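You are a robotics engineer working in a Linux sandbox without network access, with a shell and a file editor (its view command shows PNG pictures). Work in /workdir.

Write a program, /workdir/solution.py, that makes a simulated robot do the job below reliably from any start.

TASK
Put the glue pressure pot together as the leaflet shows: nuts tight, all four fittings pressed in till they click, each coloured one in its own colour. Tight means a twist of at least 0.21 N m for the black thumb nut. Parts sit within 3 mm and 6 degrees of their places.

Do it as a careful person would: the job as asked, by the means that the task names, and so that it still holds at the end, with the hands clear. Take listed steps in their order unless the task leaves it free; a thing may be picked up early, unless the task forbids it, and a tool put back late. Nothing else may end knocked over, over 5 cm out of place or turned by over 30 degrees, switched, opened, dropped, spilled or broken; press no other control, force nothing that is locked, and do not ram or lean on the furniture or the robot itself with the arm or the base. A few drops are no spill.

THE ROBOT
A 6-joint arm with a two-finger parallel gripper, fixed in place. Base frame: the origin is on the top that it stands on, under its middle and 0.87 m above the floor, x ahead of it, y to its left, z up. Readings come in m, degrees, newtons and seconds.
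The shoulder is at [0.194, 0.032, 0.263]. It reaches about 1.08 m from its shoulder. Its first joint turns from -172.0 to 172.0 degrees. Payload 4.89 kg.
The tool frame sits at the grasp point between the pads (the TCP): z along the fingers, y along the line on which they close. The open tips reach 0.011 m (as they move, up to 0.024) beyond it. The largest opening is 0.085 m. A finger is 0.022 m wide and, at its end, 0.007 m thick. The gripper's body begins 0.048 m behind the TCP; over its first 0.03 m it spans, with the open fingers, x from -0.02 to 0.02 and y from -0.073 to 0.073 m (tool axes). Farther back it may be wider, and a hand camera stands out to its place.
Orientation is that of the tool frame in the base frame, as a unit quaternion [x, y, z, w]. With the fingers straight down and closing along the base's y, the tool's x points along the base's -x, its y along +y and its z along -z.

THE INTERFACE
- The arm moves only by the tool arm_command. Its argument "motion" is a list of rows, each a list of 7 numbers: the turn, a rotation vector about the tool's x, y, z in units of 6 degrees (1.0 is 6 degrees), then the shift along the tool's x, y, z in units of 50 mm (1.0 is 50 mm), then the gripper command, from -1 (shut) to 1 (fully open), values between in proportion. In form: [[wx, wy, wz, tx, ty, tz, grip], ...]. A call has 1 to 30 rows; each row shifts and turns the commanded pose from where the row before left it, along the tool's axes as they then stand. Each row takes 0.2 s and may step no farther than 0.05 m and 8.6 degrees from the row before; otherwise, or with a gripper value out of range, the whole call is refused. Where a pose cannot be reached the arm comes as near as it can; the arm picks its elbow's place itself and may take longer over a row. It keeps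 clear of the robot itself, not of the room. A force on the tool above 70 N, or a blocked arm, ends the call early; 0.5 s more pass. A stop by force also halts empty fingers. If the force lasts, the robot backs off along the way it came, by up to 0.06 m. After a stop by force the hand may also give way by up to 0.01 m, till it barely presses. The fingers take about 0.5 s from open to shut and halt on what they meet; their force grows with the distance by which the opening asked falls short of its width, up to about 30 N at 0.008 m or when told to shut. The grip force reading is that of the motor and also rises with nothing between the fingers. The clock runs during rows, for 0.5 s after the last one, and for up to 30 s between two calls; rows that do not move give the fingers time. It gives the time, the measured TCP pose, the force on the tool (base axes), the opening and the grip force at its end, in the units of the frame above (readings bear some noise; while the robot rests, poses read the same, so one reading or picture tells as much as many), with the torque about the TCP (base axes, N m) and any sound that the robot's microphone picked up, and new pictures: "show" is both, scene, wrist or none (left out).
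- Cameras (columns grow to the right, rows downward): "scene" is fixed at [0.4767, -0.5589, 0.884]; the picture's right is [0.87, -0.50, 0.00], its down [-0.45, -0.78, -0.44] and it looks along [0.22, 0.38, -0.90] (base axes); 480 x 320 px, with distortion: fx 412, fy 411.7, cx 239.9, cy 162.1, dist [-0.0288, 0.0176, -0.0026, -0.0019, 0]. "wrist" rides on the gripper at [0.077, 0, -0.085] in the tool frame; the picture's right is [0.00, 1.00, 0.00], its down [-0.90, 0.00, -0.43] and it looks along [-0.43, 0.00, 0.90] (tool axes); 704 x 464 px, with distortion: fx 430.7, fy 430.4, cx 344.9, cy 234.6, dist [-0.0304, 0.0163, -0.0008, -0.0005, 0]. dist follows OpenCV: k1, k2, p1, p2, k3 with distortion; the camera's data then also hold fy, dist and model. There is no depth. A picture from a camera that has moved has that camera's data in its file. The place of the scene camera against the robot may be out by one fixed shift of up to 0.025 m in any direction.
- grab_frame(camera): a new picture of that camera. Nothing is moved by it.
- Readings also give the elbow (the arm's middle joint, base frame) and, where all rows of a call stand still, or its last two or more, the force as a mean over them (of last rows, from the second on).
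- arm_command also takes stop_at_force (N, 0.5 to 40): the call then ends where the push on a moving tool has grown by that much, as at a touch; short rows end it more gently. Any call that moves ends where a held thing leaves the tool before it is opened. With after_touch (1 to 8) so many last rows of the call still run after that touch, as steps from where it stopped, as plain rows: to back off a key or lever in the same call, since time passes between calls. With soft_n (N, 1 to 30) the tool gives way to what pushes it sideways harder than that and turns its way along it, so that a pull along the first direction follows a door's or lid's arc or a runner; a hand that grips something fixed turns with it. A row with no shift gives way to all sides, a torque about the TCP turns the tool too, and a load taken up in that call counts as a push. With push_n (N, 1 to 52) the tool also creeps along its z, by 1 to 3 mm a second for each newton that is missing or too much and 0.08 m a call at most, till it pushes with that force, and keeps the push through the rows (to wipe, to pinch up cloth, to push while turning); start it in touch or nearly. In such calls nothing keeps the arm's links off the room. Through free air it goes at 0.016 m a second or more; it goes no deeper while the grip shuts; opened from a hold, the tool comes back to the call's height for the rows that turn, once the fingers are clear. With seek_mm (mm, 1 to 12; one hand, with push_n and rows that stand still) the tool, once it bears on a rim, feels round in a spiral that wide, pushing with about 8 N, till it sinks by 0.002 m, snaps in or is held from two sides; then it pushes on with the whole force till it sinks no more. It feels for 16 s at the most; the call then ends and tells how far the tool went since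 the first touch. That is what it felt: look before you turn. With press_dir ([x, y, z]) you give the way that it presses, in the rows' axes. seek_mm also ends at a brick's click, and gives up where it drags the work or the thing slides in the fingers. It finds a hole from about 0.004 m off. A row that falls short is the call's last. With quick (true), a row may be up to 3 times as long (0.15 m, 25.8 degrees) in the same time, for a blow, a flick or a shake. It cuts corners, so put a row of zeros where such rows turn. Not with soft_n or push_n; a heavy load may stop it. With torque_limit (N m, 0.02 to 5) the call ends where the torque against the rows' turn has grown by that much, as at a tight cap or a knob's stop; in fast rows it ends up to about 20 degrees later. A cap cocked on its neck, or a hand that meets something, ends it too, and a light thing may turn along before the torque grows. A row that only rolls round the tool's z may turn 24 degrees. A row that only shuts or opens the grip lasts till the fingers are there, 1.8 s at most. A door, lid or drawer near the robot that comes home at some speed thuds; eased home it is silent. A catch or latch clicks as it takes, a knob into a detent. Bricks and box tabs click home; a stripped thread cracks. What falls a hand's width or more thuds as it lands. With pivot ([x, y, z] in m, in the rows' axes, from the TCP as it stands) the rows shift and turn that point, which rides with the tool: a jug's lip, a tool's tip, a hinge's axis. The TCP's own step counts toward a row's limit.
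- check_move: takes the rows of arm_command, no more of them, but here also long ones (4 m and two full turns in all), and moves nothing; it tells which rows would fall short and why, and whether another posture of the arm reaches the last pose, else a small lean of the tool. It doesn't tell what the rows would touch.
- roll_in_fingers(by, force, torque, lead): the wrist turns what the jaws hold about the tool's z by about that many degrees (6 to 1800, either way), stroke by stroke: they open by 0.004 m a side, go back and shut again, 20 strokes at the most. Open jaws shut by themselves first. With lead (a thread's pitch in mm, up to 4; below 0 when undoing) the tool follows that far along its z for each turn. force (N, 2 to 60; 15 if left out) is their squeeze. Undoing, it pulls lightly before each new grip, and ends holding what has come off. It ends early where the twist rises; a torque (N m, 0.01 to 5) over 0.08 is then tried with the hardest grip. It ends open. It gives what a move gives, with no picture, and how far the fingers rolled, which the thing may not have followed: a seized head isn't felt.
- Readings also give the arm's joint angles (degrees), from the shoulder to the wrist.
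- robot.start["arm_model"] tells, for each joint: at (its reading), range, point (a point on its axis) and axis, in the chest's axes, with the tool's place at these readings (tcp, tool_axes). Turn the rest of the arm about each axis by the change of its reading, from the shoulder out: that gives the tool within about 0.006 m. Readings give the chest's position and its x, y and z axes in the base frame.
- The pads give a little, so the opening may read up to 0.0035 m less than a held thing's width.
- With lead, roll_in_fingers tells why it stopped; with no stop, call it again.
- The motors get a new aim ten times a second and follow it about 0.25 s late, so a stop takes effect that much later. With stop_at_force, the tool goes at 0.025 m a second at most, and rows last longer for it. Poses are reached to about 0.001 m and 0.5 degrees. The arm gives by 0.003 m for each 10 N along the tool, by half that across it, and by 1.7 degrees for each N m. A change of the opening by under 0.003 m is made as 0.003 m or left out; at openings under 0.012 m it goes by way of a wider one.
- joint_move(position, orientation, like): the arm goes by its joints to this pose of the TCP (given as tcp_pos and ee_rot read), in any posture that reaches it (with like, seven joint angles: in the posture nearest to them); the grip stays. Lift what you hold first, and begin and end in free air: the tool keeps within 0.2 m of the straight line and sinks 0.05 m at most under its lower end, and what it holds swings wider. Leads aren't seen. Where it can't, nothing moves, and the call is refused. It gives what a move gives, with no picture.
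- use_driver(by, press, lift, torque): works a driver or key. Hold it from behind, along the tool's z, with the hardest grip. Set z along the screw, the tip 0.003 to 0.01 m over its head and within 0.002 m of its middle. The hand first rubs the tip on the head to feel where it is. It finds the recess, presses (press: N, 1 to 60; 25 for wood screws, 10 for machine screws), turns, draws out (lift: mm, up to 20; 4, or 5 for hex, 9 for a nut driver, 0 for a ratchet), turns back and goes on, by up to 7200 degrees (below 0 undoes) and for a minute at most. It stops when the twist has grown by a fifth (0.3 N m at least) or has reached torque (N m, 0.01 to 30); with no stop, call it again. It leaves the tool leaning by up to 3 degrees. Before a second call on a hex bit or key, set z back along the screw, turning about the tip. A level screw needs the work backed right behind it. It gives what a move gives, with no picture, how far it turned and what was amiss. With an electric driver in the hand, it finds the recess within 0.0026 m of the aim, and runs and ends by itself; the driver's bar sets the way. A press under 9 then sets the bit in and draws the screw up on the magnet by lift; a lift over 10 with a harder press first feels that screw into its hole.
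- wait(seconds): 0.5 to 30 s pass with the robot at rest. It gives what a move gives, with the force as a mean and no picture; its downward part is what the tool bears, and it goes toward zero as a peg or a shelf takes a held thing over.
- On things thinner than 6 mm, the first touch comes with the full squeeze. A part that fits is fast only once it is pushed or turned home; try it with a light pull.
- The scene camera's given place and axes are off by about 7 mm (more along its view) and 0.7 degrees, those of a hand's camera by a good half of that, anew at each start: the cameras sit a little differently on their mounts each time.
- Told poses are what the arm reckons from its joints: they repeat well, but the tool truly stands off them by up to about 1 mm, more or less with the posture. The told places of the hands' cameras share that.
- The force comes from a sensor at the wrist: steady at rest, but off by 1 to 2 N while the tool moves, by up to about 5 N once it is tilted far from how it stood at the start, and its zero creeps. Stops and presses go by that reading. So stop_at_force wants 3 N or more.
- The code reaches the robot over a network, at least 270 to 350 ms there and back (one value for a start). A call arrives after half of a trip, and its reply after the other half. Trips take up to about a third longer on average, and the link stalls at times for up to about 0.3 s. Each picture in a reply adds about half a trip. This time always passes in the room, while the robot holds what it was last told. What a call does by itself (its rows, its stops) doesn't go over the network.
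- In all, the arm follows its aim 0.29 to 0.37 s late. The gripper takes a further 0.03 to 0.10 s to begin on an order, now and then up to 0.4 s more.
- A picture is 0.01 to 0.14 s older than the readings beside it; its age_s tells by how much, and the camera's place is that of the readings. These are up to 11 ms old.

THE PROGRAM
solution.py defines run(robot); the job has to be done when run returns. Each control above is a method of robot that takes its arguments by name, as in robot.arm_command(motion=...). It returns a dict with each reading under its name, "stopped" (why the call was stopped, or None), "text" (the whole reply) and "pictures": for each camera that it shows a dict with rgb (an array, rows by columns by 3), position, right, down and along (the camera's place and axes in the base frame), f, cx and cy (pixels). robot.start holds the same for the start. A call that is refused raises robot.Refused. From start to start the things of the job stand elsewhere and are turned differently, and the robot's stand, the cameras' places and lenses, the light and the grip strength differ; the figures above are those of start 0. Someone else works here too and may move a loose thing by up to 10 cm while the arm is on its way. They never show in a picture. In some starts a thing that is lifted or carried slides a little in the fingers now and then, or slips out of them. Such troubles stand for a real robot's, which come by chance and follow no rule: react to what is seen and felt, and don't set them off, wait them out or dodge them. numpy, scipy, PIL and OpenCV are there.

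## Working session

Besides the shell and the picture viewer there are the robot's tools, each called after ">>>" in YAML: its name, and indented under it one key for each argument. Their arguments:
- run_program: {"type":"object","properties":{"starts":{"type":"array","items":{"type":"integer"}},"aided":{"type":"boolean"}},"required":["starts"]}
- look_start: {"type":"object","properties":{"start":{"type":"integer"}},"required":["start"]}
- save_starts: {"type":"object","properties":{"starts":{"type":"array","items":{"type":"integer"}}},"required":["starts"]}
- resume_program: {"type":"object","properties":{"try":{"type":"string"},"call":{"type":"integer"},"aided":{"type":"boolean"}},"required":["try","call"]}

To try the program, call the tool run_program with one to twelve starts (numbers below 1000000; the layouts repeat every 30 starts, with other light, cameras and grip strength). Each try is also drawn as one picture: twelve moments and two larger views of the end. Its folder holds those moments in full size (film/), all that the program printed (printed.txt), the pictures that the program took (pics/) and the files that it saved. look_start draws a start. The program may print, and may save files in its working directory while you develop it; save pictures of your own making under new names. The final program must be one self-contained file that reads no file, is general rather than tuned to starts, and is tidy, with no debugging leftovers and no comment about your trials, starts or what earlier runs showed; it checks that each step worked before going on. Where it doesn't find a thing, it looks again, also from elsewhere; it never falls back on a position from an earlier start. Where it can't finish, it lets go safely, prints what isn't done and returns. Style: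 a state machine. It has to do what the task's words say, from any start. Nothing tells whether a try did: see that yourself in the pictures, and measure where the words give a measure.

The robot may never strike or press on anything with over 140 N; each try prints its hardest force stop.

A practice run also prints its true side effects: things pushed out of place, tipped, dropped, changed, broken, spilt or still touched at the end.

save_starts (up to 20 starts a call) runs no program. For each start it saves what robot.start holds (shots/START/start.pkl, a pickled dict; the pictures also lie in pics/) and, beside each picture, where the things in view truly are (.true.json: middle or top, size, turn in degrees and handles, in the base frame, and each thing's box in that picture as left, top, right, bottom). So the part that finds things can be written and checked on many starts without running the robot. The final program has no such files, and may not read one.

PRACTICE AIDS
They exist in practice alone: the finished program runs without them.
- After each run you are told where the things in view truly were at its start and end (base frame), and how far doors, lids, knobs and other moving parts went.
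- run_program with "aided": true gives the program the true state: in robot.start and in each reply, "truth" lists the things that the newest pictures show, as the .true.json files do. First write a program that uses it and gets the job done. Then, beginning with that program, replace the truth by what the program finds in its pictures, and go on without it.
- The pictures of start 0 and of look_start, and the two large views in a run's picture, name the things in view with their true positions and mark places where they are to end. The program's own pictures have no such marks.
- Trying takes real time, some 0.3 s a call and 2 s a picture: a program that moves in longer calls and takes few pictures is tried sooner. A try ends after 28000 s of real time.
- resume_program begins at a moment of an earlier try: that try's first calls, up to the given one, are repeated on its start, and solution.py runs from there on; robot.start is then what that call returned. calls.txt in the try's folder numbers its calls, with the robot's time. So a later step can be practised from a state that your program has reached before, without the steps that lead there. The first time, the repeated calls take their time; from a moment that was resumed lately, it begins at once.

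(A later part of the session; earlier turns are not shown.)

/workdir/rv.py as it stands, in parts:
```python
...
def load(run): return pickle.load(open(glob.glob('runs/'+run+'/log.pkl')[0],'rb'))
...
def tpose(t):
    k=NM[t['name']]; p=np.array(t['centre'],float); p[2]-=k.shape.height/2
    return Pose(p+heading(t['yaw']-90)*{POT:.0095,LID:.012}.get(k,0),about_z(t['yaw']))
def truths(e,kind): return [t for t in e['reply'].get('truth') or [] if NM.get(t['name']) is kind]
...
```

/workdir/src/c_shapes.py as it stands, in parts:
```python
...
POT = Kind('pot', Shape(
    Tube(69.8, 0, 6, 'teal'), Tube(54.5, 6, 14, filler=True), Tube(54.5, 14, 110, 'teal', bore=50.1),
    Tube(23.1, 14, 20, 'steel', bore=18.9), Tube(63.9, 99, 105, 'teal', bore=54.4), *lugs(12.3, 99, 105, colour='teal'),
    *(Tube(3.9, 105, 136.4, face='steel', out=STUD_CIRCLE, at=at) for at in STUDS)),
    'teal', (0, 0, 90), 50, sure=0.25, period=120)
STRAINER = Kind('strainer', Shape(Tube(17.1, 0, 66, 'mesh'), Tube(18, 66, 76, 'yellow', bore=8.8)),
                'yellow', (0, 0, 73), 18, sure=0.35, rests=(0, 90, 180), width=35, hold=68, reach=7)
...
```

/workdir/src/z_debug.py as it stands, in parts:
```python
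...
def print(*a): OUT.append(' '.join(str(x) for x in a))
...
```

```bash
cd /workdir && cat src/a_geometry.py src/b_hand.py src/c_shapes.py src/z_debug.py
```

```text
"""Puts the glue pressure pot together as its leaflet shows.

The wrist camera finds the parts by laying their outlines on its pictures. A state machine (Job) takes each
part through locate, approach, grasp, carry, seat, fasten and check, and goes back where a check fails.
"""
import itertools
import math
from collections import Counter
from dataclasses import dataclass
from enum import Enum
from functools import cached_property, lru_cache

import cv2
import numpy as np
from scipy.spatial.transform import Rotation

MM = 1e-3
DEG = math.pi / 180
UP = np.array([0.0, 0.0, 1.0])
FLIP = np.diag([-1.0, 1.0, -1.0])


# ---------------------------------------------------------------- geometry

def turn(vector):
    return cv2.Rodrigues(np.asarray(vector, float))[0]


def turn_of(rot):
    return Rotation.from_matrix(rot).as_rotvec()


def about_z(degrees):
    c, s = math.cos(degrees * DEG), math.sin(degrees * DEG)
    return np.array([[c, -s, 0], [s, c, 0], [0, 0, 1]])


def heading(degrees):
    return about_z(degrees)[:, 0]


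def bearing_of(vector):
    return math.atan2(vector[1], vector[0]) / DEG


def wrap(angle, period=360.0):
    return (angle + period / 2) % period - period / 2


def length(vector):
    return float(np.linalg.norm(vector))


def unit(vectors):
    return vectors / (np.linalg.norm(vectors, axis=-1, keepdims=True) + 1e-12)


def align(a, b):
    """The rotation vector that takes direction a to direction b."""
    axis = np.cross(a, b)
    if length(axis) < 1e-9:
        return np.zeros(3) if a @ b > 0 else math.pi * unit(np.cross(a, [1.0, 0.1, 0.0]))
    return unit(axis) * math.atan2(length(axis), a @ b)


def hand(yaw, lean=0.0):
    """Fingers down, the camera behind them as seen along yaw; lean tips them forward."""
    return about_z(yaw) @ turn([0, -lean * DEG, 0]) @ FLIP


def split(rot):
    """A tool orientation as its yaw and the rotation vector of its lean."""
    lean = align(-UP, rot[:, 2])
    return bearing_of((turn(-lean) @ rot @ FLIP)[:, 0]), lean


def slant(rot):
    """How many degrees the fingers point away from straight down."""
    return length(split(rot)[1]) / DEG


def disc(radius, step):
    """Level offsets on a square grid, out to a radius."""
    line = np.arange(-(radius // step), radius // step + 1) * step
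    grid = np.stack(np.meshgrid(line, line, [0.0]), -1).reshape(-1, 3)
    return grid[np.linalg.norm(grid, axis=1) <= radius + 1e-9]


class Pose:
    def __init__(self, pos=(0, 0, 0), rot=np.eye(3)):
        self.pos, self.rot = np.array(pos, float), rot

    def __matmul__(self, other):
        return Pose(self(other.pos), self.rot @ other.rot)

    def __call__(self, points):
        return np.asarray(points) @ self.rot.T + self.pos

    def __add__(self, shift):
        return Pose(self.pos + shift, self.rot)

    def spun(self, degrees):
        return Pose(self.pos, self.rot @ about_z(degrees))

    def turned(self, vector, about):
        rot = turn(vector)
        return Pose(about + rot @ (self.pos - about), rot @ self.rot)

    @property
    def inverse(self):
        return Pose(-self.rot.T @ self.pos, self.rot.T)

    @property
    def level(self):
        return Pose(self.pos, about_z(self.yaw))

    @property
    def axis(self):
        return self.rot[:, 2]

    @property
    def tilt(self):
        return math.acos(np.clip(self.rot[2, 2], -1, 1)) / DEG

    @property
    def yaw(self):
        return bearing_of((turn(align(self.axis, UP)) @ self.rot)[:, 0])


# ---------------------------------------------------------------- the hand's own shape

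WIDEST = 85 * MM
CAMERA = np.array([77, 0, -85]) * MM
SIGHT = np.array([-0.43, 0, 0.903])
BODY = [(-20, 20, -73, 73, -78, -48, 12), (-42, 42, -45, 45, -200, -78, 20),
        (-55, -42, -20, 20, -120, -80, 12), (42, 96, -23, 23, -112, -68, 12)]


def tip(width):
    """How far the finger tips reach beyond the TCP."""
    return float(np.interp(width / MM, [17, 30, 42, 64, 85], [24, 23.4, 22, 18, 11])) * MM


def finger_boxes(width):
    """Boxes (x, x, y, y, z, z, point spacing) in mm round the fingers, in the tool frame."""
    half, end = width / MM / 2, tip(width) / MM
    sections = ((11, 7, end - 10, end, 4), (11, 13, -20, end - 10, 7), (18, 35, -48, -20, 12))
    return [(-x, x, *sorted((side * half, side * (half + out))), back, front, pitch)
            for side in (-1, 1) for x, out, back, front, pitch in sections]


@lru_cache(None)
def hand_points(width):
    """Points all over the hand at this opening, in the tool frame."""
    shells = []
    for *limits, pitch in BODY + finger_boxes(width):
        limits = np.reshape(limits, (3, 2))
        lines = [np.linspace(low, high, max(2, round((high - low) / pitch) + 1)) for low, high in limits]
        grid = np.stack(np.meshgrid(*lines), -1).reshape(-1, 3)
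        shells.append(grid[(grid[:, :, None] == limits).any(axis=(1, 2))])
    return np.concatenate(shells) * MM


def clearance(points, tubes):
    """The least gap, up to 20 mm, between points and upright tubes (rows of x, y, bore, radius, bottom, top)."""
    middle = points[:, :2].mean(0)
    spread = np.linalg.norm(points[:, :2] - middle, axis=1).max()
    near = np.linalg.norm(tubes[:, :2] - middle, axis=1) - tubes[:, 3] < spread + 20 * MM
    x, y, bore, radius, bottom, top = tubes[near & (tubes[:, 5] > points[:, 2].min() - 20 * MM)].T
    points = points[points[:, 2] < top.max(initial=-9) + 20 * MM]
    radial = np.hypot(points[:, :1] - x, points[:, 1:2] - y)
    aside = np.maximum(radial - radius, np.where(bore > 0, bore - radial, -9))
    beyond = np.maximum(points[:, 2:] - top, bottom - points[:, 2:])
    gaps = np.hypot(aside.clip(0), beyond.clip(0)) + np.maximum(aside, beyond).clip(None, 0)
    return gaps.min(initial=20 * MM)


def headroom(points, tubes):
    """How far the points have to be raised to pass over the tubes with room to spare."""
    aside = np.hypot(points[:, :1] - tubes[:, 0], points[:, 1:2] - tubes[:, 1]) - tubes[:, 3] - 15 * MM
    return max(0.0, (tubes[:, 5] + 20 * MM - 3 * aside.clip(0) - points[:, 2:]).max())


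# ---------------------------------------------------------------- shapes of the parts

@dataclass(frozen=True)
class Tube:
    """A piece of a part, in mm, parallel to the part's axis and `out` away from it toward `at`."""
    radius: float
    bottom: float
    top: float
    colour: str = None
    bore: float = 0.0
    out: float = 0.0
    at: float = 0.0
    corners: int = 0        # a hexagon or a fluted knob, with its corners at `peak`
    peak: float = 0.0
    fillets: tuple = (0, 0)
    face: str = None        # the colour of the top, where the wall only mirrors what is near
    filler: bool = False    # takes up room, but has no edge of its own

    def rim(self, radius, shares):
        """Points at these shares of the way round, and the outward directions there."""
        spokes = lambda share: np.c_[np.sin(share * 2 * math.pi), np.cos(share * 2 * math.pi), 0 * share]
        points, outward = spokes(shares) * radius, spokes(shares)
        if self.corners and radius == self.radius:
            side, along = np.divmod(shares * 2 * self.corners, 1)
            a, b = (spokes(k / 2 / self.corners) * np.where(k % 2, radius, self.peak)[:, None] for k in (side, side + 1))
            points, outward = a + (b - a) * along[:, None], unit(np.cross(UP, b - a))
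        return heading(self.at) * self.out + points, outward


def spaced(span, pitch, least):
    count = max(least, round(span / pitch))
    return (np.arange(count) + 0.5) / count


class Shape:
    """A part's outline and coloured skin, as a camera would see them."""

    def __init__(self, *tubes):
        self.tubes = tubes
        self.table = MM * np.array([[*heading(t.at)[:2] * t.out, t.bore, t.radius, t.bottom, t.top] for t in tubes])
        self.height = self.table[:, 5].max()
        self.middle = UP * self.height / 2
        self.radius = max(t.out + max(t.radius, t.peak) for t in tubes) * MM
        self.pitch = max(1.5, self.radius / MM / 16)
        self.rims = np.concatenate([rows for tube in tubes if not tube.filler for rows in self.trace(tube)])
        self.skin = np.concatenate([self.paint(tube) for tube in tubes])
        self.hull = MM * np.concatenate([t.rim(t.radius, spaced(t.radius, 1.2, 12))[0] + UP * z
                                         for t in tubes for z in (t.bottom, t.top)])

    def trace(self, tube):
        """Rows of point, outward direction, way of the face and fillet along a tube's open rims."""
        for z, way, fillet in zip((tube.bottom, tube.top), (-1, 1), tube.fillets):
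            for radius, side in ((tube.radius, 1), (tube.bore, -1))[:2 if tube.bore else 1]:
                points, outward = tube.rim(radius, spaced(radius * 6, self.pitch, 12) if side < 0 or not tube.corners
                                           else spaced(0, 1, 48))
                points, outward = (points + UP * z) * MM, outward * side
                rows = np.c_[points, outward, np.tile([way, fillet * MM], (len(points), 1))]
                yield rows[~self.contains(points + 0.2 * MM * (outward - way * UP))]

    def paint(self, tube):
        """Rows of point, outward direction and colour number on a tube's faces and wall."""
        rows, pitch = [], 2.5 * self.pitch
        for z, way, colour in ((tube.bottom, -1, tube.colour), (tube.top, 1, tube.face or tube.colour)):
            for share in spaced(tube.radius - tube.bore, pitch, 1) if colour else ():
                radius = tube.bore + (tube.radius - tube.bore) * share
                points = tube.rim(radius, spaced(radius * 6, pitch, 6))[0] + UP * z
                rows += [[*p * MM, 0, 0, way, COLOURS.index(colour)] for p in points]
        for share in spaced(tube.top - tube.bottom, pitch, 1) if tube.colour and not tube.face == tube.colour else ():
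            points, out = tube.rim(tube.radius, spaced(tube.radius * 6, pitch, 8))
            points += UP * (tube.bottom + (tube.top - tube.bottom) * share)
            rows += [[*p * MM, *o, COLOURS.index(tube.colour)] for p, o in zip(points, out)]
        return np.array(rows).reshape(-1, 7)

    def contains(self, points):
        x, y, bore, radius, bottom, top = self.table.T
        radial, z = np.hypot(points[:, :1] - x, points[:, 1:2] - y), points[:, 2:]
        return ((radial >= bore) & (radial < radius) & (z > bottom) & (z < top)).any(axis=1)

    def hides(self, points, eye):
        """Which of the points lie behind the shape, seen from the eye (both in its own frame)."""
        x, y, bore, radius, bottom, top = self.table.T
        ray = unit(eye - points) + 1e-9
        dx, dy, flat = points[:, :1] - x, points[:, 1:2] - y, (ray[:, :2] ** 2).sum(1, keepdims=True)
        middle = -(dx * ray[:, :1] + dy * ray[:, 1:2]) / flat
        miss = dx ** 2 + dy ** 2 - middle ** 2 * flat
        outer, inner = (np.sqrt(np.maximum(r ** 2 - miss, 0) / flat) for r in (radius - 0.1 * MM, bore + 0.1 * MM))
        ends = np.stack([bottom + 0.1 * MM - points[:, 2:], top - 0.1 * MM - points[:, 2:]]) / ray[:, 2:]
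        enter = np.maximum(np.maximum(ends.min(0), middle - outer), 0)
        leave = np.minimum(ends.max(0), middle + outer)
        return ((enter < leave) & ((enter < middle - inner) | (leave > middle + inner))).any(axis=1)

    def outline(self, eye):
        """Rows of point and direction along the edges that show."""
        rims = self.rims[~self.hides(self.rims[:, :3], eye)]
        points, outward, facing, fillet = rims[:, :3], rims[:, 3:6], rims[:, 6:7] * UP, rims[:, 7:]
        along, sight = np.cross(UP, outward), eye - points
        grazed = unit(np.cross(along, sight))
        grazed *= np.sign((grazed * (outward + facing)).sum(1, keepdims=True))
        shows = (fillet[:, 0] == 0) | ((sight * outward).sum(1) * (sight * facing).sum(1) < 0)
        walls = []
        for tube in self.tubes:
            to_eye = eye / MM - heading(tube.at) * tube.out
            if tube.filler or length(to_eye[:2]) < tube.radius:
                continue
            grazing = 90 - bearing_of(to_eye) + np.array([-1, 1]) * math.acos(tube.radius / length(to_eye[:2])) / DEG
            shares = np.round(grazing / 360 * tube.corners) / tube.corners if tube.corners else grazing / 360
            feet = tube.rim(tube.radius, np.arange(6) / 6 if tube.corners == 6 else shares % 1)[0]
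            low, high = tube.bottom + tube.fillets[0], tube.top - tube.fillets[1]
            walls += [[x * MM, y * MM, (low + (high - low) * share) * MM, 0, 0, 1]
                      for x, y, _ in feet for share in spaced(high - low, 1.5 * self.pitch, 1)]
        walls = np.reshape(walls, (-1, 6))
        return np.r_[np.c_[points + fillet * (grazed - outward - facing), along][shows], walls[~self.hides(walls[:, :3], eye)]]

    def surface(self, eye):
        rows = self.skin[(unit(eye - self.skin[:, :3]) * self.skin[:, 3:6]).sum(1) > 0.25]
        return rows[~self.hides(rows[:, :3], eye)]


STUDS = (90, 210, 330)
STUD_CIRCLE = 76
PORTS = {'red': 30, 'blue': 150, 'dark': 270}
PORT_CIRCLE = 40
LABEL = 270
NEEDLE = 225
THREAD = 1.25
LEAFLET_HEIGHT = 0.27


def lugs(radius, bottom, top, **more):
    return [tube for at in STUDS for tube in (
        Tube(radius, bottom, top, out=STUD_CIRCLE, at=at, **more),
        Tube(7, bottom, top, out=63, at=at, filler=True),
        *(Tube(8, bottom, top, out=out, at=at + side * swing, filler=True)
          for side in (-1, 1) for out, swing in ((63, 9), (73, 9.8))))]


COLOURS = ('red', 'blue', 'yellow', 'teal', 'steel', 'dark', 'mesh')
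STEM = Tube(4.75, 0, 13, 'yellow', fillets=(1.5, 0))
HOLDER = Shape(Tube(16, -3, 11, bore=6))


@dataclass(frozen=True, eq=False)
class Kind:
    """A sort of part: what it looks like, how it can lie and where it is held. Lengths are in mm."""
    name: str
    shape: Shape
    colour: str             # it is spotted by a patch of this colour,
    patch: tuple            # at this place on it
    size: float             # and of this radius
    sure: float             # the rating from which on a picture is taken to show it
    plain: float = 0.26     # the share of its outline that has to show where it is expected
    period: float = 0       # the degrees after which it looks the same again; 0 if it is round
    rests: tuple = (0,)     # the tilts at which it can lie still
    width: float = 0        # it is held where it is this wide,
    hold: float = 0         # at this height
    aside: float = 0        # and this far from its axis,
    reach: float = 0        # with the finger tips this far beyond
    holder: Shape = None    # what it stands in at first

    @property
    def tilts(self):
        """The tilts that it may have if it leans on something."""
        return sorted({*self.rests, *(tilt for tilt in range(0, max(self.rests), 15) if min(abs(np.subtract(self.rests, tilt))) > 8)})

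    def span(self, grip):
        """How far it keeps the pads apart, held at this pose in the tool frame: across, or end to end."""
        return self.shape.height if abs(grip.axis[1]) > 0.7 else self.width * MM

    def spread(self, grip):
        """The opening to come down over it with."""
        return min(self.span(grip) + 14 * MM, WIDEST)

    def loosened(self, grip):
        """The opening to let go of it with."""
        return min(self.span(grip) + 8 * MM, WIDEST)


POT = Kind('pot', Shape(
    Tube(69.8, 0, 6, 'teal'), Tube(54.5, 6, 14, filler=True), Tube(54.5, 14, 110, 'teal', bore=50.1),
    Tube(23.1, 14, 20, 'steel', bore=18.9), Tube(63.9, 99, 105, 'teal', bore=54.4), *lugs(12.3, 99, 105, colour='teal'),
    *(Tube(3.9, 105, 136.4, face='steel', out=STUD_CIRCLE, at=at) for at in STUDS)),
    'teal', (0, 0, 90), 50, sure=0.25, period=120)
STRAINER = Kind('strainer', Shape(Tube(17.1, 0, 66, 'mesh'), Tube(18, 66, 76, 'yellow', bore=8.8)),
                'yellow', (0, 0, 73), 18, sure=0.35, rests=(0, 90, 180), width=35, hold=68, reach=7)
GASKET = Kind('gasket', Shape(Tube(63.5, 0, 8, 'red', bore=55.2)),
              'red', (0, 0, 6), 63, sure=0.25, rests=(0, 15, 30), width=8.3, hold=4, aside=59.3, reach=2)
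LID = Kind('lid', Shape(
    Tube(63.8, 0, 8), Tube(13, 8, 30, bore=5.2), *lugs(12.4, 0, 8, bore=4.75, face='steel'),
    *(Tube(10.9, 8, 14, colour, bore=5.2, out=PORT_CIRCLE, at=at) for colour, at in PORTS.items())),
    'blue', (*heading(PORTS['blue'])[:2] * PORT_CIRCLE, 14), 11, sure=0.25, plain=0.52, period=360,
    width=26, hold=22, reach=8)
WASHER = Kind('washer', Shape(Tube(11, 0, 8, 'steel', bore=4.4, face='steel')),
              'steel', (0, 0, 6), 11, sure=0.28, rests=(0, 90), width=22, hold=4.5, reach=2.5)
NUT = Kind('thumb nut', Shape(
    Tube(8.3, 0, 6, 'dark', bore=4.05), Tube(13.85, 6, 17, 'dark', bore=4.05, corners=12, peak=14.9)),
    'dark', (0, 0, 12), 14, sure=0.38, period=30, rests=(0, 44, 90, 180), width=29, hold=11.5, reach=6)
RISER = Kind('riser pipe', Shape(
    Tube(4.85, 0, 71.2), Tube(10.4, 71.2, 89.2, 'yellow', corners=6, peak=12), Tube(3.9, 89.2, 107, 'yellow', fillets=(0, 1.5))),
    'yellow', (0, 0, 85), 12, sure=0.3, period=60, rests=(0, 86), width=21, hold=80, reach=4,
    holder=Shape(Tube(16, 0, 30, bore=6)))
REGULATOR = Kind('blue regulator', Shape(
    STEM, Tube(11.9, 13, 35.4), Tube(12.5, 35.4, 59, 'blue', corners=12, peak=13.1, fillets=(1.8, 2))),
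    'blue', (0, 0, 50), 13, sure=0.3, period=30, rests=(0, 88, 180), width=26, hold=47, reach=9, holder=HOLDER)
GAUGE = Kind('black gauge', Shape(
    STEM, Tube(8, 13, 23.6, 'yellow', corners=6, peak=9.2), Tube(19.9, 23.6, 42.7, 'dark', fillets=(1.2, 1.2)),
    Tube(18.1, 42.7, 43, face='steel')),
    'steel', (0, 0, 40), 18, sure=0.42, rests=(0, 57, 90, 180), width=40, hold=33, reach=8, holder=HOLDER)
VALVE = Kind('red valve', Shape(
    STEM, Tube(8.66, 13, 22.8, 'yellow', corners=6, peak=10), Tube(8.85, 22.8, 47, 'red', fillets=(0, 2.5))),
    'red', (0, 0, 36), 10, sure=0.28, period=60, rests=(0, 91, 180), width=18, hold=35, reach=9, holder=HOLDER)




# ================================================================ development wrapper
import pickle, time, traceback, builtins
NM = {'pot':'pressure pot','strainer':'glue strainer','gasket':'lid gasket','lid':'pressure pot lid','washer':'thick washer','thumb nut':'black thumb nut',
      'blue regulator':'blue air regulator','black gauge':'black pressure gauge','red valve':'red safety valve','riser pipe':'brass riser pipe'}
DROP = dict(strainer=.6, gasket=.6, lid=.4, washer=.5, nut=.5, pipe=.7, regulator=.7, gauge=.7, valve=.7)
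LOG = []; TRUTH = {}; OUT = []; DBG = dict(state='', n=0, dropped=[])
def print(*a): OUT.append(' '.join(str(x) for x in a))
class Spy:
    def __init__(s, r):
        s.r, s.start, s.Refused = r, r.start, r.Refused
        s.keep('start', {}, r.start)
    def keep(s, name, kw, rep):
        e = dict(rep); e['pictures'] = {k: dict(c, rgb=cv2.imencode('.png', c['rgb'])[1]) for k, c in (rep.get('pictures') or {}).items()}
        LOG.append(dict(call=name, kw=kw, tag=DBG['state'], name=DBG.get('kind'), reply=e))
        for n in {t['name'] for t in rep.get('truth') or []}: TRUTH[n] = [t for t in rep['truth'] if t['name'] == n]
    def __getattr__(s, name):
        def f(**kw):
            job = DBG['job']
            if DROP and name == 'arm_command' and DBG['state'] == 'carry' and job.step not in DBG['dropped']:
                DBG['dropped'].append(job.step)
                if DBG['rng'].random() < DROP.get(job.step.kind.name.split()[-1], 0):
                    rows = [list(r) for r in kw['motion'][:min(len(kw['motion']), int(DBG['rng'].integers(7, 12)))]]
                    for r in rows[-2:]: r[6] = min(1.0, 2 * (job.arm.holding + 8 * MM) / WIDEST - 1)
                    s.keep(name, dict(motion=rows), s.r.arm_command(motion=rows, show='none'))
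                    kw = dict(motion=[[0] * 6 + [-1]] * 3, show='both')
                    print('Forced drop of the', job.step.kind.name)
            rep = getattr(s.r, name)(**kw); s.keep(name, kw, rep)
            tx = [l[:60] for l in rep['text'].split('\n') if l.startswith(('heard', 'the tool went'))]
            if name != 'arm_command': print('      roll', rep.get('fingers rolled'), rep['stopped'], rep['wrist_torque'], rep['wrist_force'], *tx)
            elif tx or 'push_n' in kw or (rep['stopped'] and 'as much as' not in rep['stopped']): print('      ', *tx, str(rep['stopped'])[:70], rep['wrist_force'])
            return rep
        return f
def err(kind, pose):
    T = TRUTH.get(NM[kind.name])
    if not T: return ''
    c = pose(kind.shape.middle - heading(270) * {'pot': .0095, 'lid': .012}.get(kind.name, 0))
    t = min(T, key=lambda t: length(c - t['centre']))
    return 'err %s tilt %.0f/%s yaw %.0f' % (((c - t['centre']) / MM).round(1), pose.tilt, t['tilt'], wrap(pose.yaw - t['yaw'], kind.period or 360))
def spy_on(name):
    inner = getattr(Job, name)
    def outer(s):
        DBG['state'] = name; DBG['kind'] = s.steps[0].kind.name if s.steps else None; t0 = time.process_time(); n0 = len(LOG); x = ''
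        try:
            nxt = inner(s); p = s.part
            if name in ('survey', 'orient', 'take_stock'): x = err(POT, s.bench.pot) + ' leaflet %d' % len(s.bench.leaflet)
            if name == 'take_stock': x += ''.join('\n      %s %s' % (q.kind.name, err(q.kind, q.pose)) for q in s.bench.loose)
            if name == 'calibrate': x = 'floor %.1f MOUNT %s' % (s.bench.floor / MM, np.r_[s.arm.mount.pos, turn_of(s.arm.mount.rot)].round(5).tolist())
            if name in ('locate', 'search', 'approach') and p: x = '%s %s' % (p.middle.round(3), err(p.kind, p.pose))
            if name == 'approach': x += ' stage %d yaw %.0f lean %.0f' % (s.stage, split(s.goal.rot)[0], slant(s.goal.rot))
            if name == 'grasp': x = 'w %.1f grip %.0f' % (s.arm.width / MM, s.arm.reply['grasp_force'])
            if name == 'aim' and s.goal: x = 'held %s | pot %s | yaw %.0f lean %.0f' % (err(p.kind, s.held), err(POT, s.bench.pot), split(s.goal.rot)[0], slant(s.goal.rot))
            if name in ('seat', 'thread', 'press'): x = 'at %s F %s' % (((s.held.pos - s.goal(s.grip.pos)) / MM).round(1), s.arm.reply['wrist_force'])
            if name == 'check':
                x = 'miss %s %s' % (min(((p.pose.pos - k.pose.pos) / MM for k in STEPS if k.kind is p.kind), key=length).round(1), err(p.kind, s.bench.pot @ p.pose))
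            return nxt
        finally:
            if name not in ('next_step', 'back_off', 'carry', 'release'): print('%-9s %-8s #%d t%.0f c%.1f %s %s' % (name, (DBG['kind'] or '').split()[-1:] and DBG['kind'].split()[-1], len(LOG) - 1, s.arm.reply['t'], time.process_time() - t0, ' '.join(NOTES), x))
            NOTES.clear()
    setattr(Job, name, outer)
NOTES = []; SALT = 1
_give_up = Job.give_up
def give_up(s):
    nxt = _give_up(s)
    if DROP and s.steps and s.step.kind is not LID and s.bench.homes and s.fallback is not State.TIGHTEN:
        print('Skipped the', s.step.kind.name); s.rise(); kind = s.steps.pop(0).kind
        if kind in (WASHER, NUT): s.tightened = True; s.steps = [k for k in s.steps if k.kind not in (NUT, WASHER)]
        return State.NEXT_STEP
    return nxt
Job.give_up = give_up
for st in State: spy_on(st.name.lower())
def noting(name, fmt, states):
    inner = globals()[name]
    def outer(*a, **k):
        r = inner(*a, **k)
        if DBG['state'] in states: NOTES.append(fmt(r))
        return r
    globals()[name] = outer
noting('identify', lambda r: 'r%.2f' % r[0], ('locate',))
noting('in_hand', lambda r: 'h%.2f' % r[0], ('aim',))
_support = View.support
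def support(s, shape, pose, others=()):
    r = _support(s, shape, pose, others)
    if len(others) or DBG['state'] in ('approach', 'calibrate'): NOTES.append('s%.2f' % r.mean())
    return r
View.support = support
def run(robot):
    np.set_printoptions(suppress=True)
    try:
        DBG['rng'] = np.random.default_rng(int(abs(robot.start['tcp_pos'][0]) * 1e4 + robot.start['pictures']['scene']['rgb'].sum()) + SALT)
        DBG['job'] = job = Job(Spy(robot)); job.run()
        DBG['state'] = 'end'; job.arm.follow([job.arm.tool], 'both')
    except Exception:
        print(traceback.format_exc())
    finally:
        pickle.dump(LOG, open('log.pkl', 'wb'))
        open('out.txt', 'w').write('\n'.join(OUT) + '\n')
        builtins.print('\n'.join(l[:70] for l in OUT if l[:1].isupper())[-250:])
```

```bash
cd /workdir && ls; ls tries 2>/dev/null | tail -30; cat sm.sh seg.sh calls.py mm.py rv.py ed.py
```

```text
ba2.py
ba_gen.py
ba_lid.py
bak
base.py
body.py
calls.py
chk.py
data.py
drops.py
ed.py
ev.sh
fing.py
hand.py
kin.py
last.sh
mk.sh
mm.py
mont.py
old
pics
runs
rv.py
seg.sh
shots
show.py
slides.py
slips.py
sm.sh
solution.py
src
start0
t2.py
t3.py
t4.py
t5.py
t_cal.py
t_col.py
t_col2.py
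t_cover.py
t_dim.py
t_find.py
t_gap.py
t_hand.py
t_hand2.py
t_label.py
t_leaf.py
t_loc.py
t_needle.py
t_plan.py
t_potlid.py
t_spin.py
t_spin2.py
t_stock.py
tmp
tv.py
vis.py
# sm.sh RUN : setbacks per start
for d in runs/$1_start*; do echo "$(basename $d): $(grep -h '^[A-Z]' $d/out.txt | cut -c1-64 | sed 's/CARRY: the part slipped out of the fingers/slip/; s/Forced drop of the/FD/' | uniq -c | sed 's/^ *1 //; s/^ *//' | tr '\n' '|' | sed 's/FD \([a-z ]*\)|slip/FD \1/g' | cut -c1-${2:-900})"; done
# seg.sh RUN "text" N [nth]
awk -v a="$2" -v n=$3 -v m=${4:-1} 'index($0,a){c++; if(c==m){k=n}} k>0{print; k--}' runs/$1/out.txt | sed 's/  */ /g' | cut -c1-${W:-150}; echo
from rv import *
L=load(sys.argv[1]); pot=None
for i,e in enumerate(L[:int(sys.argv[3])+1]):
    r=e['reply']
    for t in truths(e,POT): pot=tpose(t)
    if i>=int(sys.argv[2]):
        T=toolof(r); y,l=split(T.rot)
        print(i,e['tag'],len(e['kw'].get('motion',[])),'rel',((T.pos-pot.pos)/MM).round(0),'yaw %.0f lean %.0f'%(y,length(l)/DEG),'w%.0f'%(r['gripper_width']/MM),r['wrist_force'],np.array(r['joint angles']).round(0)[[0,1,3,4,5,6]],str(r['stopped'])[:90],pot.pos.round(3)[:2])
# mm.py cols scale run:idx ...   montage over several runs
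from rv import *
ims=[];lab=[];C={}
for a in sys.argv[3:]:
    run,i=a.split(':'); L=C.setdefault(run,None) or load(run); C[run]=L; cam='scene' if i.endswith('s') else 'wrist'; i=int(i.rstrip('s'))
    while cam not in L[i]['reply']['pictures']: i-=1
    e=L[i]; ims.append(cv2.resize(gam(data.pic(e,cam)['rgb']),(704,464))); lab.append('%s:%d %s'%(run[4:],i,e['tag']))
data.mont(ims,int(sys.argv[1]),labels=lab,scale=float(sys.argv[2]))
# helpers for new-style logs
import sys,glob,pickle,time,numpy as np,cv2,data
exec(compile(''.join(open(f).read() for f in sorted(glob.glob('src/[a-g]_*.py'))),'job','exec'),globals())
np.set_printoptions(suppress=True,linewidth=200)
NM={'pressure pot':POT,'glue strainer':STRAINER,'lid gasket':GASKET,'pressure pot lid':LID,'thick washer':WASHER,'black thumb nut':NUT,'blue air regulator':REGULATOR,'black pressure gauge':GAUGE,'red safety valve':VALVE,'brass riser pipe':RISER}
def load(run): return pickle.load(open(glob.glob('runs/'+run+'/log.pkl')[0],'rb'))
def toolof(r): return Pose(r['tcp_pos'],Rotation.from_quat(r['ee_rot']).as_matrix())
def mk(e,mount=Pose()):
    r=e['reply']; return View(data.pic(e),mount,toolof(r),r['gripper_width'])
def tpose(t):
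    k=NM[t['name']]; p=np.array(t['centre'],float); p[2]-=k.shape.height/2
    return Pose(p+heading(t['yaw']-90)*{POT:.0095,LID:.012}.get(k,0),about_z(t['yaw']))
def truths(e,kind): return [t for t in e['reply'].get('truth') or [] if NM.get(t['name']) is kind]
def mount_of(run,L):
    import os
    f='tmp/m_%s.pkl'%run
    if os.path.exists(f): return Pose(*pickle.load(open(f,'rb')))
    txt=open('runs/%s/out.txt'%run).read()
    import re
    m=re.search(r'MOUNT (.*)',txt)
    x=np.array(eval(m.group(1))); return Pose(x[:3],turn(x[3:]))
def gam(im,g=0.75): return (255*(im/255.)**g).astype('uint8')
def overlay(v,items,sc=2,half=None,others=()):
    im=cv2.resize(gam(v.rgb),None,fx=sc,fy=sc,interpolation=cv2.INTER_CUBIC)
    for sh,p in items:
        P,_=v.outline(sh,p,others); ok=v.pixels(P)[2]; uv=(v.project(P[ok])[0]+0.5)*sc-0.5
        for q in uv: cv2.circle(im,(int(round(q[0])),int(round(q[1]))),1,(0,255,0),-1)
    if half:
        c=((v.project(items[0][1](items[0][0].middle))[0]+0.5)*sc); h=int(half*sc)
        im=cv2.getRectSubPix(im,(2*h,2*h),(float(c[0]),float(c[1])))
    return im
if __name__=='__main__':
    # rv.py run cols scale idx...
    L=load(sys.argv[1]); ids=sys.argv[4:]
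    ims=[]
    for i in ids:
        e=L[int(i.rstrip('s'))]; im=gam(data.pic(e,'scene' if i.endswith('s') else 'wrist')['rgb']); ims.append(cv2.resize(im,(704,464)))
    data.mont(ims,int(sys.argv[2]),labels=['%s %s'%(i,L[int(i.rstrip('s'))]['tag']) for i in ids],scale=float(sys.argv[3]))
def sub(p,*pairs):
    p='src/'+p; s=open(p).read()
    for a,b in zip(pairs[::2],pairs[1::2]):
        assert s.count(a)==1,(p,a,s.count(a))
        s=s.replace(a,b)
    open(p,'w').write(s)
```

```bash
cd /workdir && ls runs | tail -20; sh sm.sh 021 1200; grep -n "strainer" runs/021_start19/out.txt | head -40 | cut -c1-160
```

```text
019_start13
019_start14
019_start16
019_start17
019_start18
019_start6
019_start8
019_start9
020_start1
020_start13
020_start2
020_start3
020_start4
020_start8
021_start10
021_start11
021_start12
021_start19
021_start5
021_start7
021_start10: FD strainer|2 SEARCH: the strainer is nowhere to be seen|Skipped the strainer|FD gasket|SEARCH: the gasket is nowhere to be seen|4 APPROACH: the gasket is not where it was|Skipped the gasket|FD lid|6 APPROACH: the lid is not where it was|FD washer|2 SEARCH: the washer is nowhere to be seen|Skipped the washer|FD riser pipe|10 APPROACH: there is no way to take the riser pipe|Skipped the riser pipe|FD black gauge|2 slip|SEAT: the black gauge does not go in|FD red valve|10 APPROACH: there is no way to take the red valve|Skipped the red valve|The pressure pot is put together.|
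021_start11: FD strainer|FD washer|FD washer|FD blue regulator|FD black gauge|APPROACH: the black gauge is not where it was|The pressure pot is put together.|
021_start12: FD strainer|APPROACH: there is no way to take the strainer|9 LOCATE: a pose is out of reach|Skipped the strainer|FD gasket|FD washer|FD thumb nut|FD thumb nut|FD riser pipe|GRASP: the fingers did not close on the riser pipe|APPROACH: the riser pipe is not where it was|FD blue regulator|FD red valve|The pressure pot is put together.|
021_start19: slip|2 LOCATE: the arm did not get where it was going|2 SEARCH: the strainer is nowhere to be seen|Skipped the strainer|APPROACH: the gasket is not where it was|FD gasket|8 CARRY: the arm did not get where it was going|Skipped the gasket|FD lid|10 AIM: the pot is not where it was|GIVE_UP: the part slipped out of the fingers|Not done: fit the lid, fit the washer, fit the washer, fit the w|
021_start5: FD gasket|FD washer|FD washer|2 SEARCH: the washer is nowhere to be seen|Skipped the washer|FD black gauge|SEARCH: the black gauge is nowhere to be seen|FD red valve|The pressure pot is put together.|
021_start7: FD gasket|FD lid|2 slip|FD thumb nut|FD thumb nut|FD black gauge|LOCATE: the arm did not get where it was going|The pressure pot is put together.|
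1:survey    strainer #8 t42 c9.0  err [-12.5  -8.1 -13.9] tilt 0/0 yaw 0 leaflet 0
2:orient    strainer #9 t48 c0.4  err [  0.7   4.9 -15.4] tilt 0/0 yaw 0 leaflet 501
3:calibrate strainer #15 t112 c41.9 s0.77 s0.83 s0.76 s0.79 s0.79 floor -121.7 MOUNT [-0.0023, 0.00364, -0.01502, 0.00124, -0.00111, 0.00484]
4:take_stock strainer #17 t130 c18.8  err [ 0.7 -0.3 -0.3] tilt 0/0 yaw -0 leaflet 501
5:      strainer err [ 0.9 -1.8  0.3] tilt 0/0 yaw 45
18:locate    strainer #19 t158 c0.6 r0.66 [ 0.855 -0.348 -0.083] err [ 0.8 -0.3  0.8] tilt 0/0 yaw 45
19:approach  strainer #20 t163 c0.5 s0.74 [ 0.855 -0.349 -0.083] err [ 0.9 -0.5  0.9] tilt 0/0 yaw 45 stage 0 yaw -22 lean 0
20:grasp     strainer #23 t170 c0.0  w 33.1 grip 34
23:search    strainer #27 t181 c1.5  [ 0.728 -0.223 -0.086] err [  3.   -1.4 -14. ] tilt 0/0 yaw 52
24:locate    strainer #33 t204 c0.5 r0.00 [ 0.728 -0.223 -0.086] err [ -4.   -3.4 -14. ] tilt 0/0 yaw 50
25:search    strainer #33 t204 c0.0  [ 0.775 -0.249 -0.104] err [ 43.  -29.2 -31.8] tilt 89/0 yaw -161
26:locate    strainer #37 t227 c0.7 r0.00 [ 0.775 -0.249 -0.104] err [ 43.  -29.2 -31.8] tilt 89/0 yaw -161
27:search    strainer #37 t227 c0.0  [ 0.751 -0.271 -0.104] err [ 18.8 -51.  -32. ] tilt 90/0 yaw 155
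28:locate    strainer #42 t252 c0.7 r0.00 [ 0.751 -0.271 -0.104] err [ 18.8 -51.  -32. ] tilt 90/0 yaw 155
29:search    strainer #44 t261 c1.6  [ 0.852 -0.456 -0.09 ] err [ 120.  -236.3  -18.5] tilt 180/0 yaw 148
30:locate    strainer #47 t276 c7.7 r0.19 [ 0.852 -0.456 -0.09 ] err [ 120.  -236.3  -18.5] tilt 180/0 yaw 148
31:search    strainer #48 t290 c1.8  [ 0.741 -0.292 -0.102] err [  8.6 -72.5 -30.2] tilt 89/0 yaw 170
32:locate    strainer #55 t318 c0.6 r0.00 [ 0.741 -0.292 -0.102] err [  9.6 -71.5 -30.2] tilt 89/0 yaw 170
33:search    strainer #59 t331 c1.0  [ 0.701 -0.239 -0.088] err [ -2.6 -10.4 -15.7] tilt 0/12 yaw 35
34:locate    strainer #62 t345 c0.5 r0.00 [ 0.701 -0.239 -0.088] err [ -2.6 -10.4 -15.7] tilt 0/12 yaw 35
35:search    strainer #64 t356 c1.0  [ 0.773 -0.173 -0.109] err [ 69.2  55.7 -36.8] tilt 90/12 yaw -102
36:locate    strainer #68 t374 c0.4  
38:locate    strainer #74 t395 c0.4  
40:locate    strainer #78 t412 c0.5 r0.00 [ 0.773 -0.173 -0.109] err [ 77.2  35.7 -36.8] tilt 90/12 yaw -85
41:search    strainer #81 t436 c15.9  [ 0.694 -0.214 -0.084] err [ -1.6  -4.6 -11.9] tilt 29/12 yaw -128
42:locate    strainer #84 t458 c0.5 r0.00 [ 0.694 -0.214 -0.084] err [ -1.6  -4.6 -11.9] tilt 29/12 yaw -128
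43:search    strainer #87 t478 c11.7  [ 0.738 -0.167 -0.089] err [ 42.4  42.2 -16.7] tilt 44/12 yaw -98
44:locate    strainer #92 t504 c0.5 r0.00 [ 0.738 -0.167 -0.089] err [ 42.4  42.2 -16.7] tilt 44/12 yaw -98
45:search    strainer #92 t504 c0.0  [ 0.764 -0.404 -0.077] err [  68.3 -194.9   -5.3] tilt 136/12 yaw 39
46:locate    strainer #96 t520 c9.9 r0.16 [ 0.764 -0.404 -0.077] err [  68.3 -194.9   -5.3] tilt 136/12 yaw 39
47:search    strainer #98 t548 c14.8  [ 0.832  0.02  -0.085] err [135.7 228.5 -13.4] tilt 15/12 yaw -53
48:locate    strainer #101 t569 c0.5 r0.00 [ 0.832  0.02  -0.085] err [135.7 228.5 -13.4] tilt 15/12 yaw -53
49:search    strainer #102 t574 c14.5  [ 0.804 -0.39  -0.076] err [ 107.6 -181.5   -3.7] tilt 150/12 yaw -56
50:locate    strainer #105 t602 c4.7 r0.14 [ 0.804 -0.39  -0.076] err [ 107.6 -181.5   -3.7] tilt 150/12 yaw -56
51:search    strainer #106 t613 c6.4  [ 0.659 -0.286 -0.105] err [-36.7 -77.1 -33.1] tilt 90/12 yaw 112
52:locate    strainer #110 t634 c0.4 r0.00 [ 0.659 -0.286 -0.105] err [-36.7 -77.1 -33.1] tilt 90/12 yaw 112
53:search    strainer #110 t634 c0.0  [ 0.683 -0.262 -0.09 ] err [-13.  -53.3 -18.4] tilt 60/12 yaw 142
54:locate    strainer #114 t650 c0.4 r0.00 [ 0.683 -0.262 -0.09 ] err [-13.  -55.3 -18.4] tilt 60/11 yaw 143
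55:search    strainer #117 t664 c6.7  [ 0.706 -0.179 -0.084] err [ 10.5  28.3 -12. ] tilt 30/11 yaw -67
56:locate    strainer #120 t683 c0.4 r0.00 [ 0.706 -0.179 -0.084] err [ 10.5  28.3 -12. ] tilt 30/11 yaw -67
```

```bash
cd /workdir && export OMP_NUM_THREADS=1 OPENBLAS_NUM_THREADS=1; python calls.py 021_start19 20 36 | cut -c1-200; python - <<'E'
from rv import *
L=load('021_start19')
for i in range(20,62):
    for t in truths(L[i],STRAINER):
        p=truths(L[i],POT)
        print(i,L[i]['tag'],t['centre'],t['tilt'],p[0]['centre'] if p else '', (tpose(t).pos-tpose(p[0]).pos).round(4) if p else '')
E
python mm.py 3 0.6 021_start19:25 021_start19:26 021_start19:27 021_start19:29 021_start19:31 021_start19:33
```

```text
20 approach 14 rel [ 114. -118.  117.] yaw -22 lean 0 w50 [0.4, -1.3, 0.7] [-32.  72.  44. 115.  90. -10.] None [ 0.74  -0.231]
21 grasp 6 rel [ 115. -118.   92.] yaw -22 lean 0 w50 [0.3, -0.3, 0.6] [-33.  74.  43. 117.  90. -10.] None [ 0.74  -0.231]
22 grasp 2 rel [ 115. -118.   92.] yaw -22 lean 0 w33 [0.2, -0.1, 2.8] [-33.  74.  43. 117.  90. -10.] None [ 0.74  -0.231]
23 grasp 5 rel [ 115. -118.  100.] yaw -22 lean 0 w33 [0.2, -1.2, -0.4] [-33.  73.  44. 117.  90. -10.] None [ 0.74  -0.231]
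24 carry 19 rel [  1.  -1. 165.] yaw -30 lean 0 w0 [0.7, -0.6, 0.3] [-30.  49.  84. 132.  90.   0.] stopped in row 15: the held thing left the tool; the commanded pose is now the measured on [ 0.74  -
25 back_off 2 rel [  1.  -1. 165.] yaw -30 lean 0 w50 [0.6, -0.5, 0.6] [-30.  49.  84. 133.  90.   0.] None [ 0.74  -0.231]
26 back_off 2 rel [  1.  -1. 165.] yaw -30 lean 0 w50 [0.9, -0.4, 0.3] [-30.  49.  84. 133.  90.   0.] None [ 0.74  -0.231]
27 search 13 rel [-22.   7. 319.] yaw -19 lean 15 w85 [0.0, -0.5, 0.2] [-29.  41.  68.  95.  93. -10.] None [ 0.74  -0.231]
28 locate 21 rel [-40.  29. 129.] yaw -107 lean 20 w54 [-12.2, 2.7, 15.2] [-28.  48. 107. 175.  92.  78.] None [ 0.74  -0.231]
29 locate 4 rel [-45.  31. 121.] yaw -107 lean 21 w56 [-17.4, 5.2, 12.3] [-28.  49. 107. 177.  91.  78.] None [ 0.746 -0.233]
30 locate 5 rel [-63.  39. 119.] yaw -107 lean 22 w52 [9.8, -7.7, 0.5] [-29.  49. 111. 182.  91.  78.] None [ 0.747 -0.23 ]
31 locate 2 rel [-73.  44. 121.] yaw -106 lean 20 w50 [0.3, -1.0, 0.9] [-28.  47. 112. 180.  91.  78.] None [ 0.747 -0.229]
32 locate 16 rel [-55.  50. 161.] yaw -51 lean 15 w50 [0.8, -0.3, 0.5] [-25.  43. 106. 162.  96.  25.] None [ 0.747 -0.229]
33 locate 18 rel [-52. -10. 171.] yaw 24 lean 5 w50 [0.3, -0.1, -0.2] [-34.  43.  96. 142.  86. -58.] None [ 0.747 -0.229]
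34 locate 21 rel [ 23. -45. 155.] yaw 117 lean 7 w50 [0.2, -0.8, 0.6] [ -33.   52.   80.  138.   85. -150.] None [ 0.747 -0.229]
35 locate 30 rel [ 63. -35. 174.] yaw -77 lean 7 w50 [0.4, -0.6, 0.1] [-28.  60.  58. 111.  92.  49.] None [ 0.747 -0.229]
36 locate 21 rel [ 86. -28. 144.] yaw 172 lean 15 w50 [-0.1, -0.5, 1.0] [-26.  70.  40.  96.  94. 162.] None [ 0.747 -0.229]
20 approach [0.854, -0.348, -0.084] 0 [0.744, -0.222, -0.061] [ 0.1136 -0.1172  0.0072]
21 grasp [0.854, -0.348, -0.084] 0 [0.744, -0.222, -0.061] [ 0.1136 -0.1172  0.0072]
22 grasp [0.854, -0.348, -0.084] 0 [0.744, -0.222, -0.061] [ 0.1136 -0.1172  0.0072]
23 grasp [0.854, -0.348, -0.077] 0 [0.744, -0.222, -0.061] [ 0.1136 -0.1172  0.0142]
24 carry [0.725, -0.221, -0.072] 0 [0.744, -0.222, -0.061] [-0.0154  0.0098  0.0192]
25 back_off [0.725, -0.222, -0.072] 0 [0.744, -0.222, -0.061] [-0.0154  0.0088  0.0192]
26 back_off [0.725, -0.222, -0.072] 0 [0.744, -0.222, -0.061] [-0.0154  0.0088  0.0192]
27 search [0.725, -0.222, -0.072] 0 [0.744, -0.222, -0.061] [-0.0154  0.0088  0.0192]
28 locate [0.725, -0.222, -0.072] 0 [0.744, -0.222, -0.061] [-0.0154  0.0088  0.0192]
29 locate [0.731, -0.222, -0.072] 2 [0.75, -0.224, -0.061] [-0.0153  0.0107  0.0192]
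30 locate [0.731, -0.222, -0.072] 0 [0.75, -0.221, -0.061] [-0.0156  0.0079  0.0192]
31 locate [0.732, -0.22, -0.072] 0 [0.75, -0.22, -0.061] [-0.0148  0.0089  0.0192]
32 locate [0.732, -0.22, -0.072] 0 [0.75, -0.22, -0.061] [-0.0148  0.0089  0.0192]
33 locate [0.732, -0.22, -0.072] 0 [0.75, -0.22, -0.061] [-0.0148  0.0089  0.0192]
34 locate [0.732, -0.22, -0.072] 0 [0.75, -0.22, -0.061] [-0.0148  0.0089  0.0192]
35 locate [0.732, -0.22, -0.072] 0 [0.75, -0.22, -0.061] [-0.0148  0.0089  0.0192]
36 locate [0.732, -0.22, -0.072] 0 [0.75, -0.22, -0.061] [-0.0148  0.0089  0.0192]
37 locate [0.732, -0.22, -0.072] 0 [0.75, -0.22, -0.061] [-0.0148  0.0089  0.0192]
38 locate [0.732, -0.22, -0.072] 0 [0.75, -0.22, -0.061] [-0.0148  0.0089  0.0192]
39 locate [0.732, -0.22, -0.072] 0 [0.75, -0.22, -0.061] [-0.0148  0.0089  0.0192]
40 locate [0.732, -0.22, -0.072] 0 [0.75, -0.22, -0.061] [-0.0148  0.0089  0.0192]
41 locate [0.732, -0.22, -0.072] 0 [0.75, -0.22, -0.061] [-0.0148  0.0089  0.0192]
42 locate [0.732, -0.22, -0.072] 0 [0.75, -0.22, -0.061] [-0.0148  0.0089  0.0192]
43 search [0.732, -0.22, -0.072] 0 [0.75, -0.22, -0.061] [-0.0148  0.0089  0.0192]
44 search [0.732, -0.22, -0.072] 0 [0.75, -0.22, -0.061] [-0.0148  0.0089  0.0192]
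45 locate [0.732, -0.22, -0.072] 0 [0.75, -0.22, -0.061] [-0.0148  0.0089  0.0192]
46 locate [0.732, -0.22, -0.072] 0 [0.75, -0.22, -0.061] [-0.0148  0.0089  0.0192]
47 locate [0.732, -0.22, -0.072] 0 [0.75, -0.22, -0.061] [-0.0148  0.0089  0.0192]
48 search [0.732, -0.22, -0.072] 0 [0.75, -0.22, -0.061] [-0.0148  0.0089  0.0192]
49 locate [0.732, -0.22, -0.072] 0 [0.75, -0.22, -0.061] [-0.0148  0.0089  0.0192]
50 locate [0.732, -0.22, -0.072] 0 [0.75, -0.22, -0.061] [-0.0148  0.0089  0.0192]
51 locate [0.732, -0.22, -0.072] 0 [0.75, -0.22, -0.061] [-0.0148  0.0089  0.0192]
52 locate [0.732, -0.22, -0.072] 0 [0.75, -0.22, -0.061] [-0.0148  0.0089  0.0192]
53 locate [0.731, -0.224, -0.067] 4 [0.749, -0.224, -0.057] [-0.0148  0.0089  0.0202]
54 locate [0.731, -0.221, -0.072] 0 [0.75, -0.22, -0.061] [-0.0158  0.0079  0.0192]
55 locate [0.731, -0.221, -0.072] 0 [0.75, -0.22, -0.061] [-0.0158  0.0079  0.0192]
56 search [0.73, -0.221, -0.072] 0 [0.748, -0.22, -0.061] [-0.0149  0.008   0.0192]
57 search [0.704, -0.229, -0.072] 12 [0.729, -0.226, -0.061] [-0.0245  0.0065  0.0192]
58 search [0.704, -0.229, -0.072] 12 [0.729, -0.226, -0.061] [-0.0245  0.0065  0.0192]
59 search [0.704, -0.229, -0.072] 12 [0.729, -0.226, -0.061] [-0.0245  0.0065  0.0192]
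60 locate [0.704, -0.229, -0.072] 12 [0.729, -0.226, -0.061] [-0.0245  0.0065  0.0192]
61 locate [0.704, -0.229, -0.072] 12 [0.729, -0.226, -0.061] [-0.0245  0.0065  0.0192]
```

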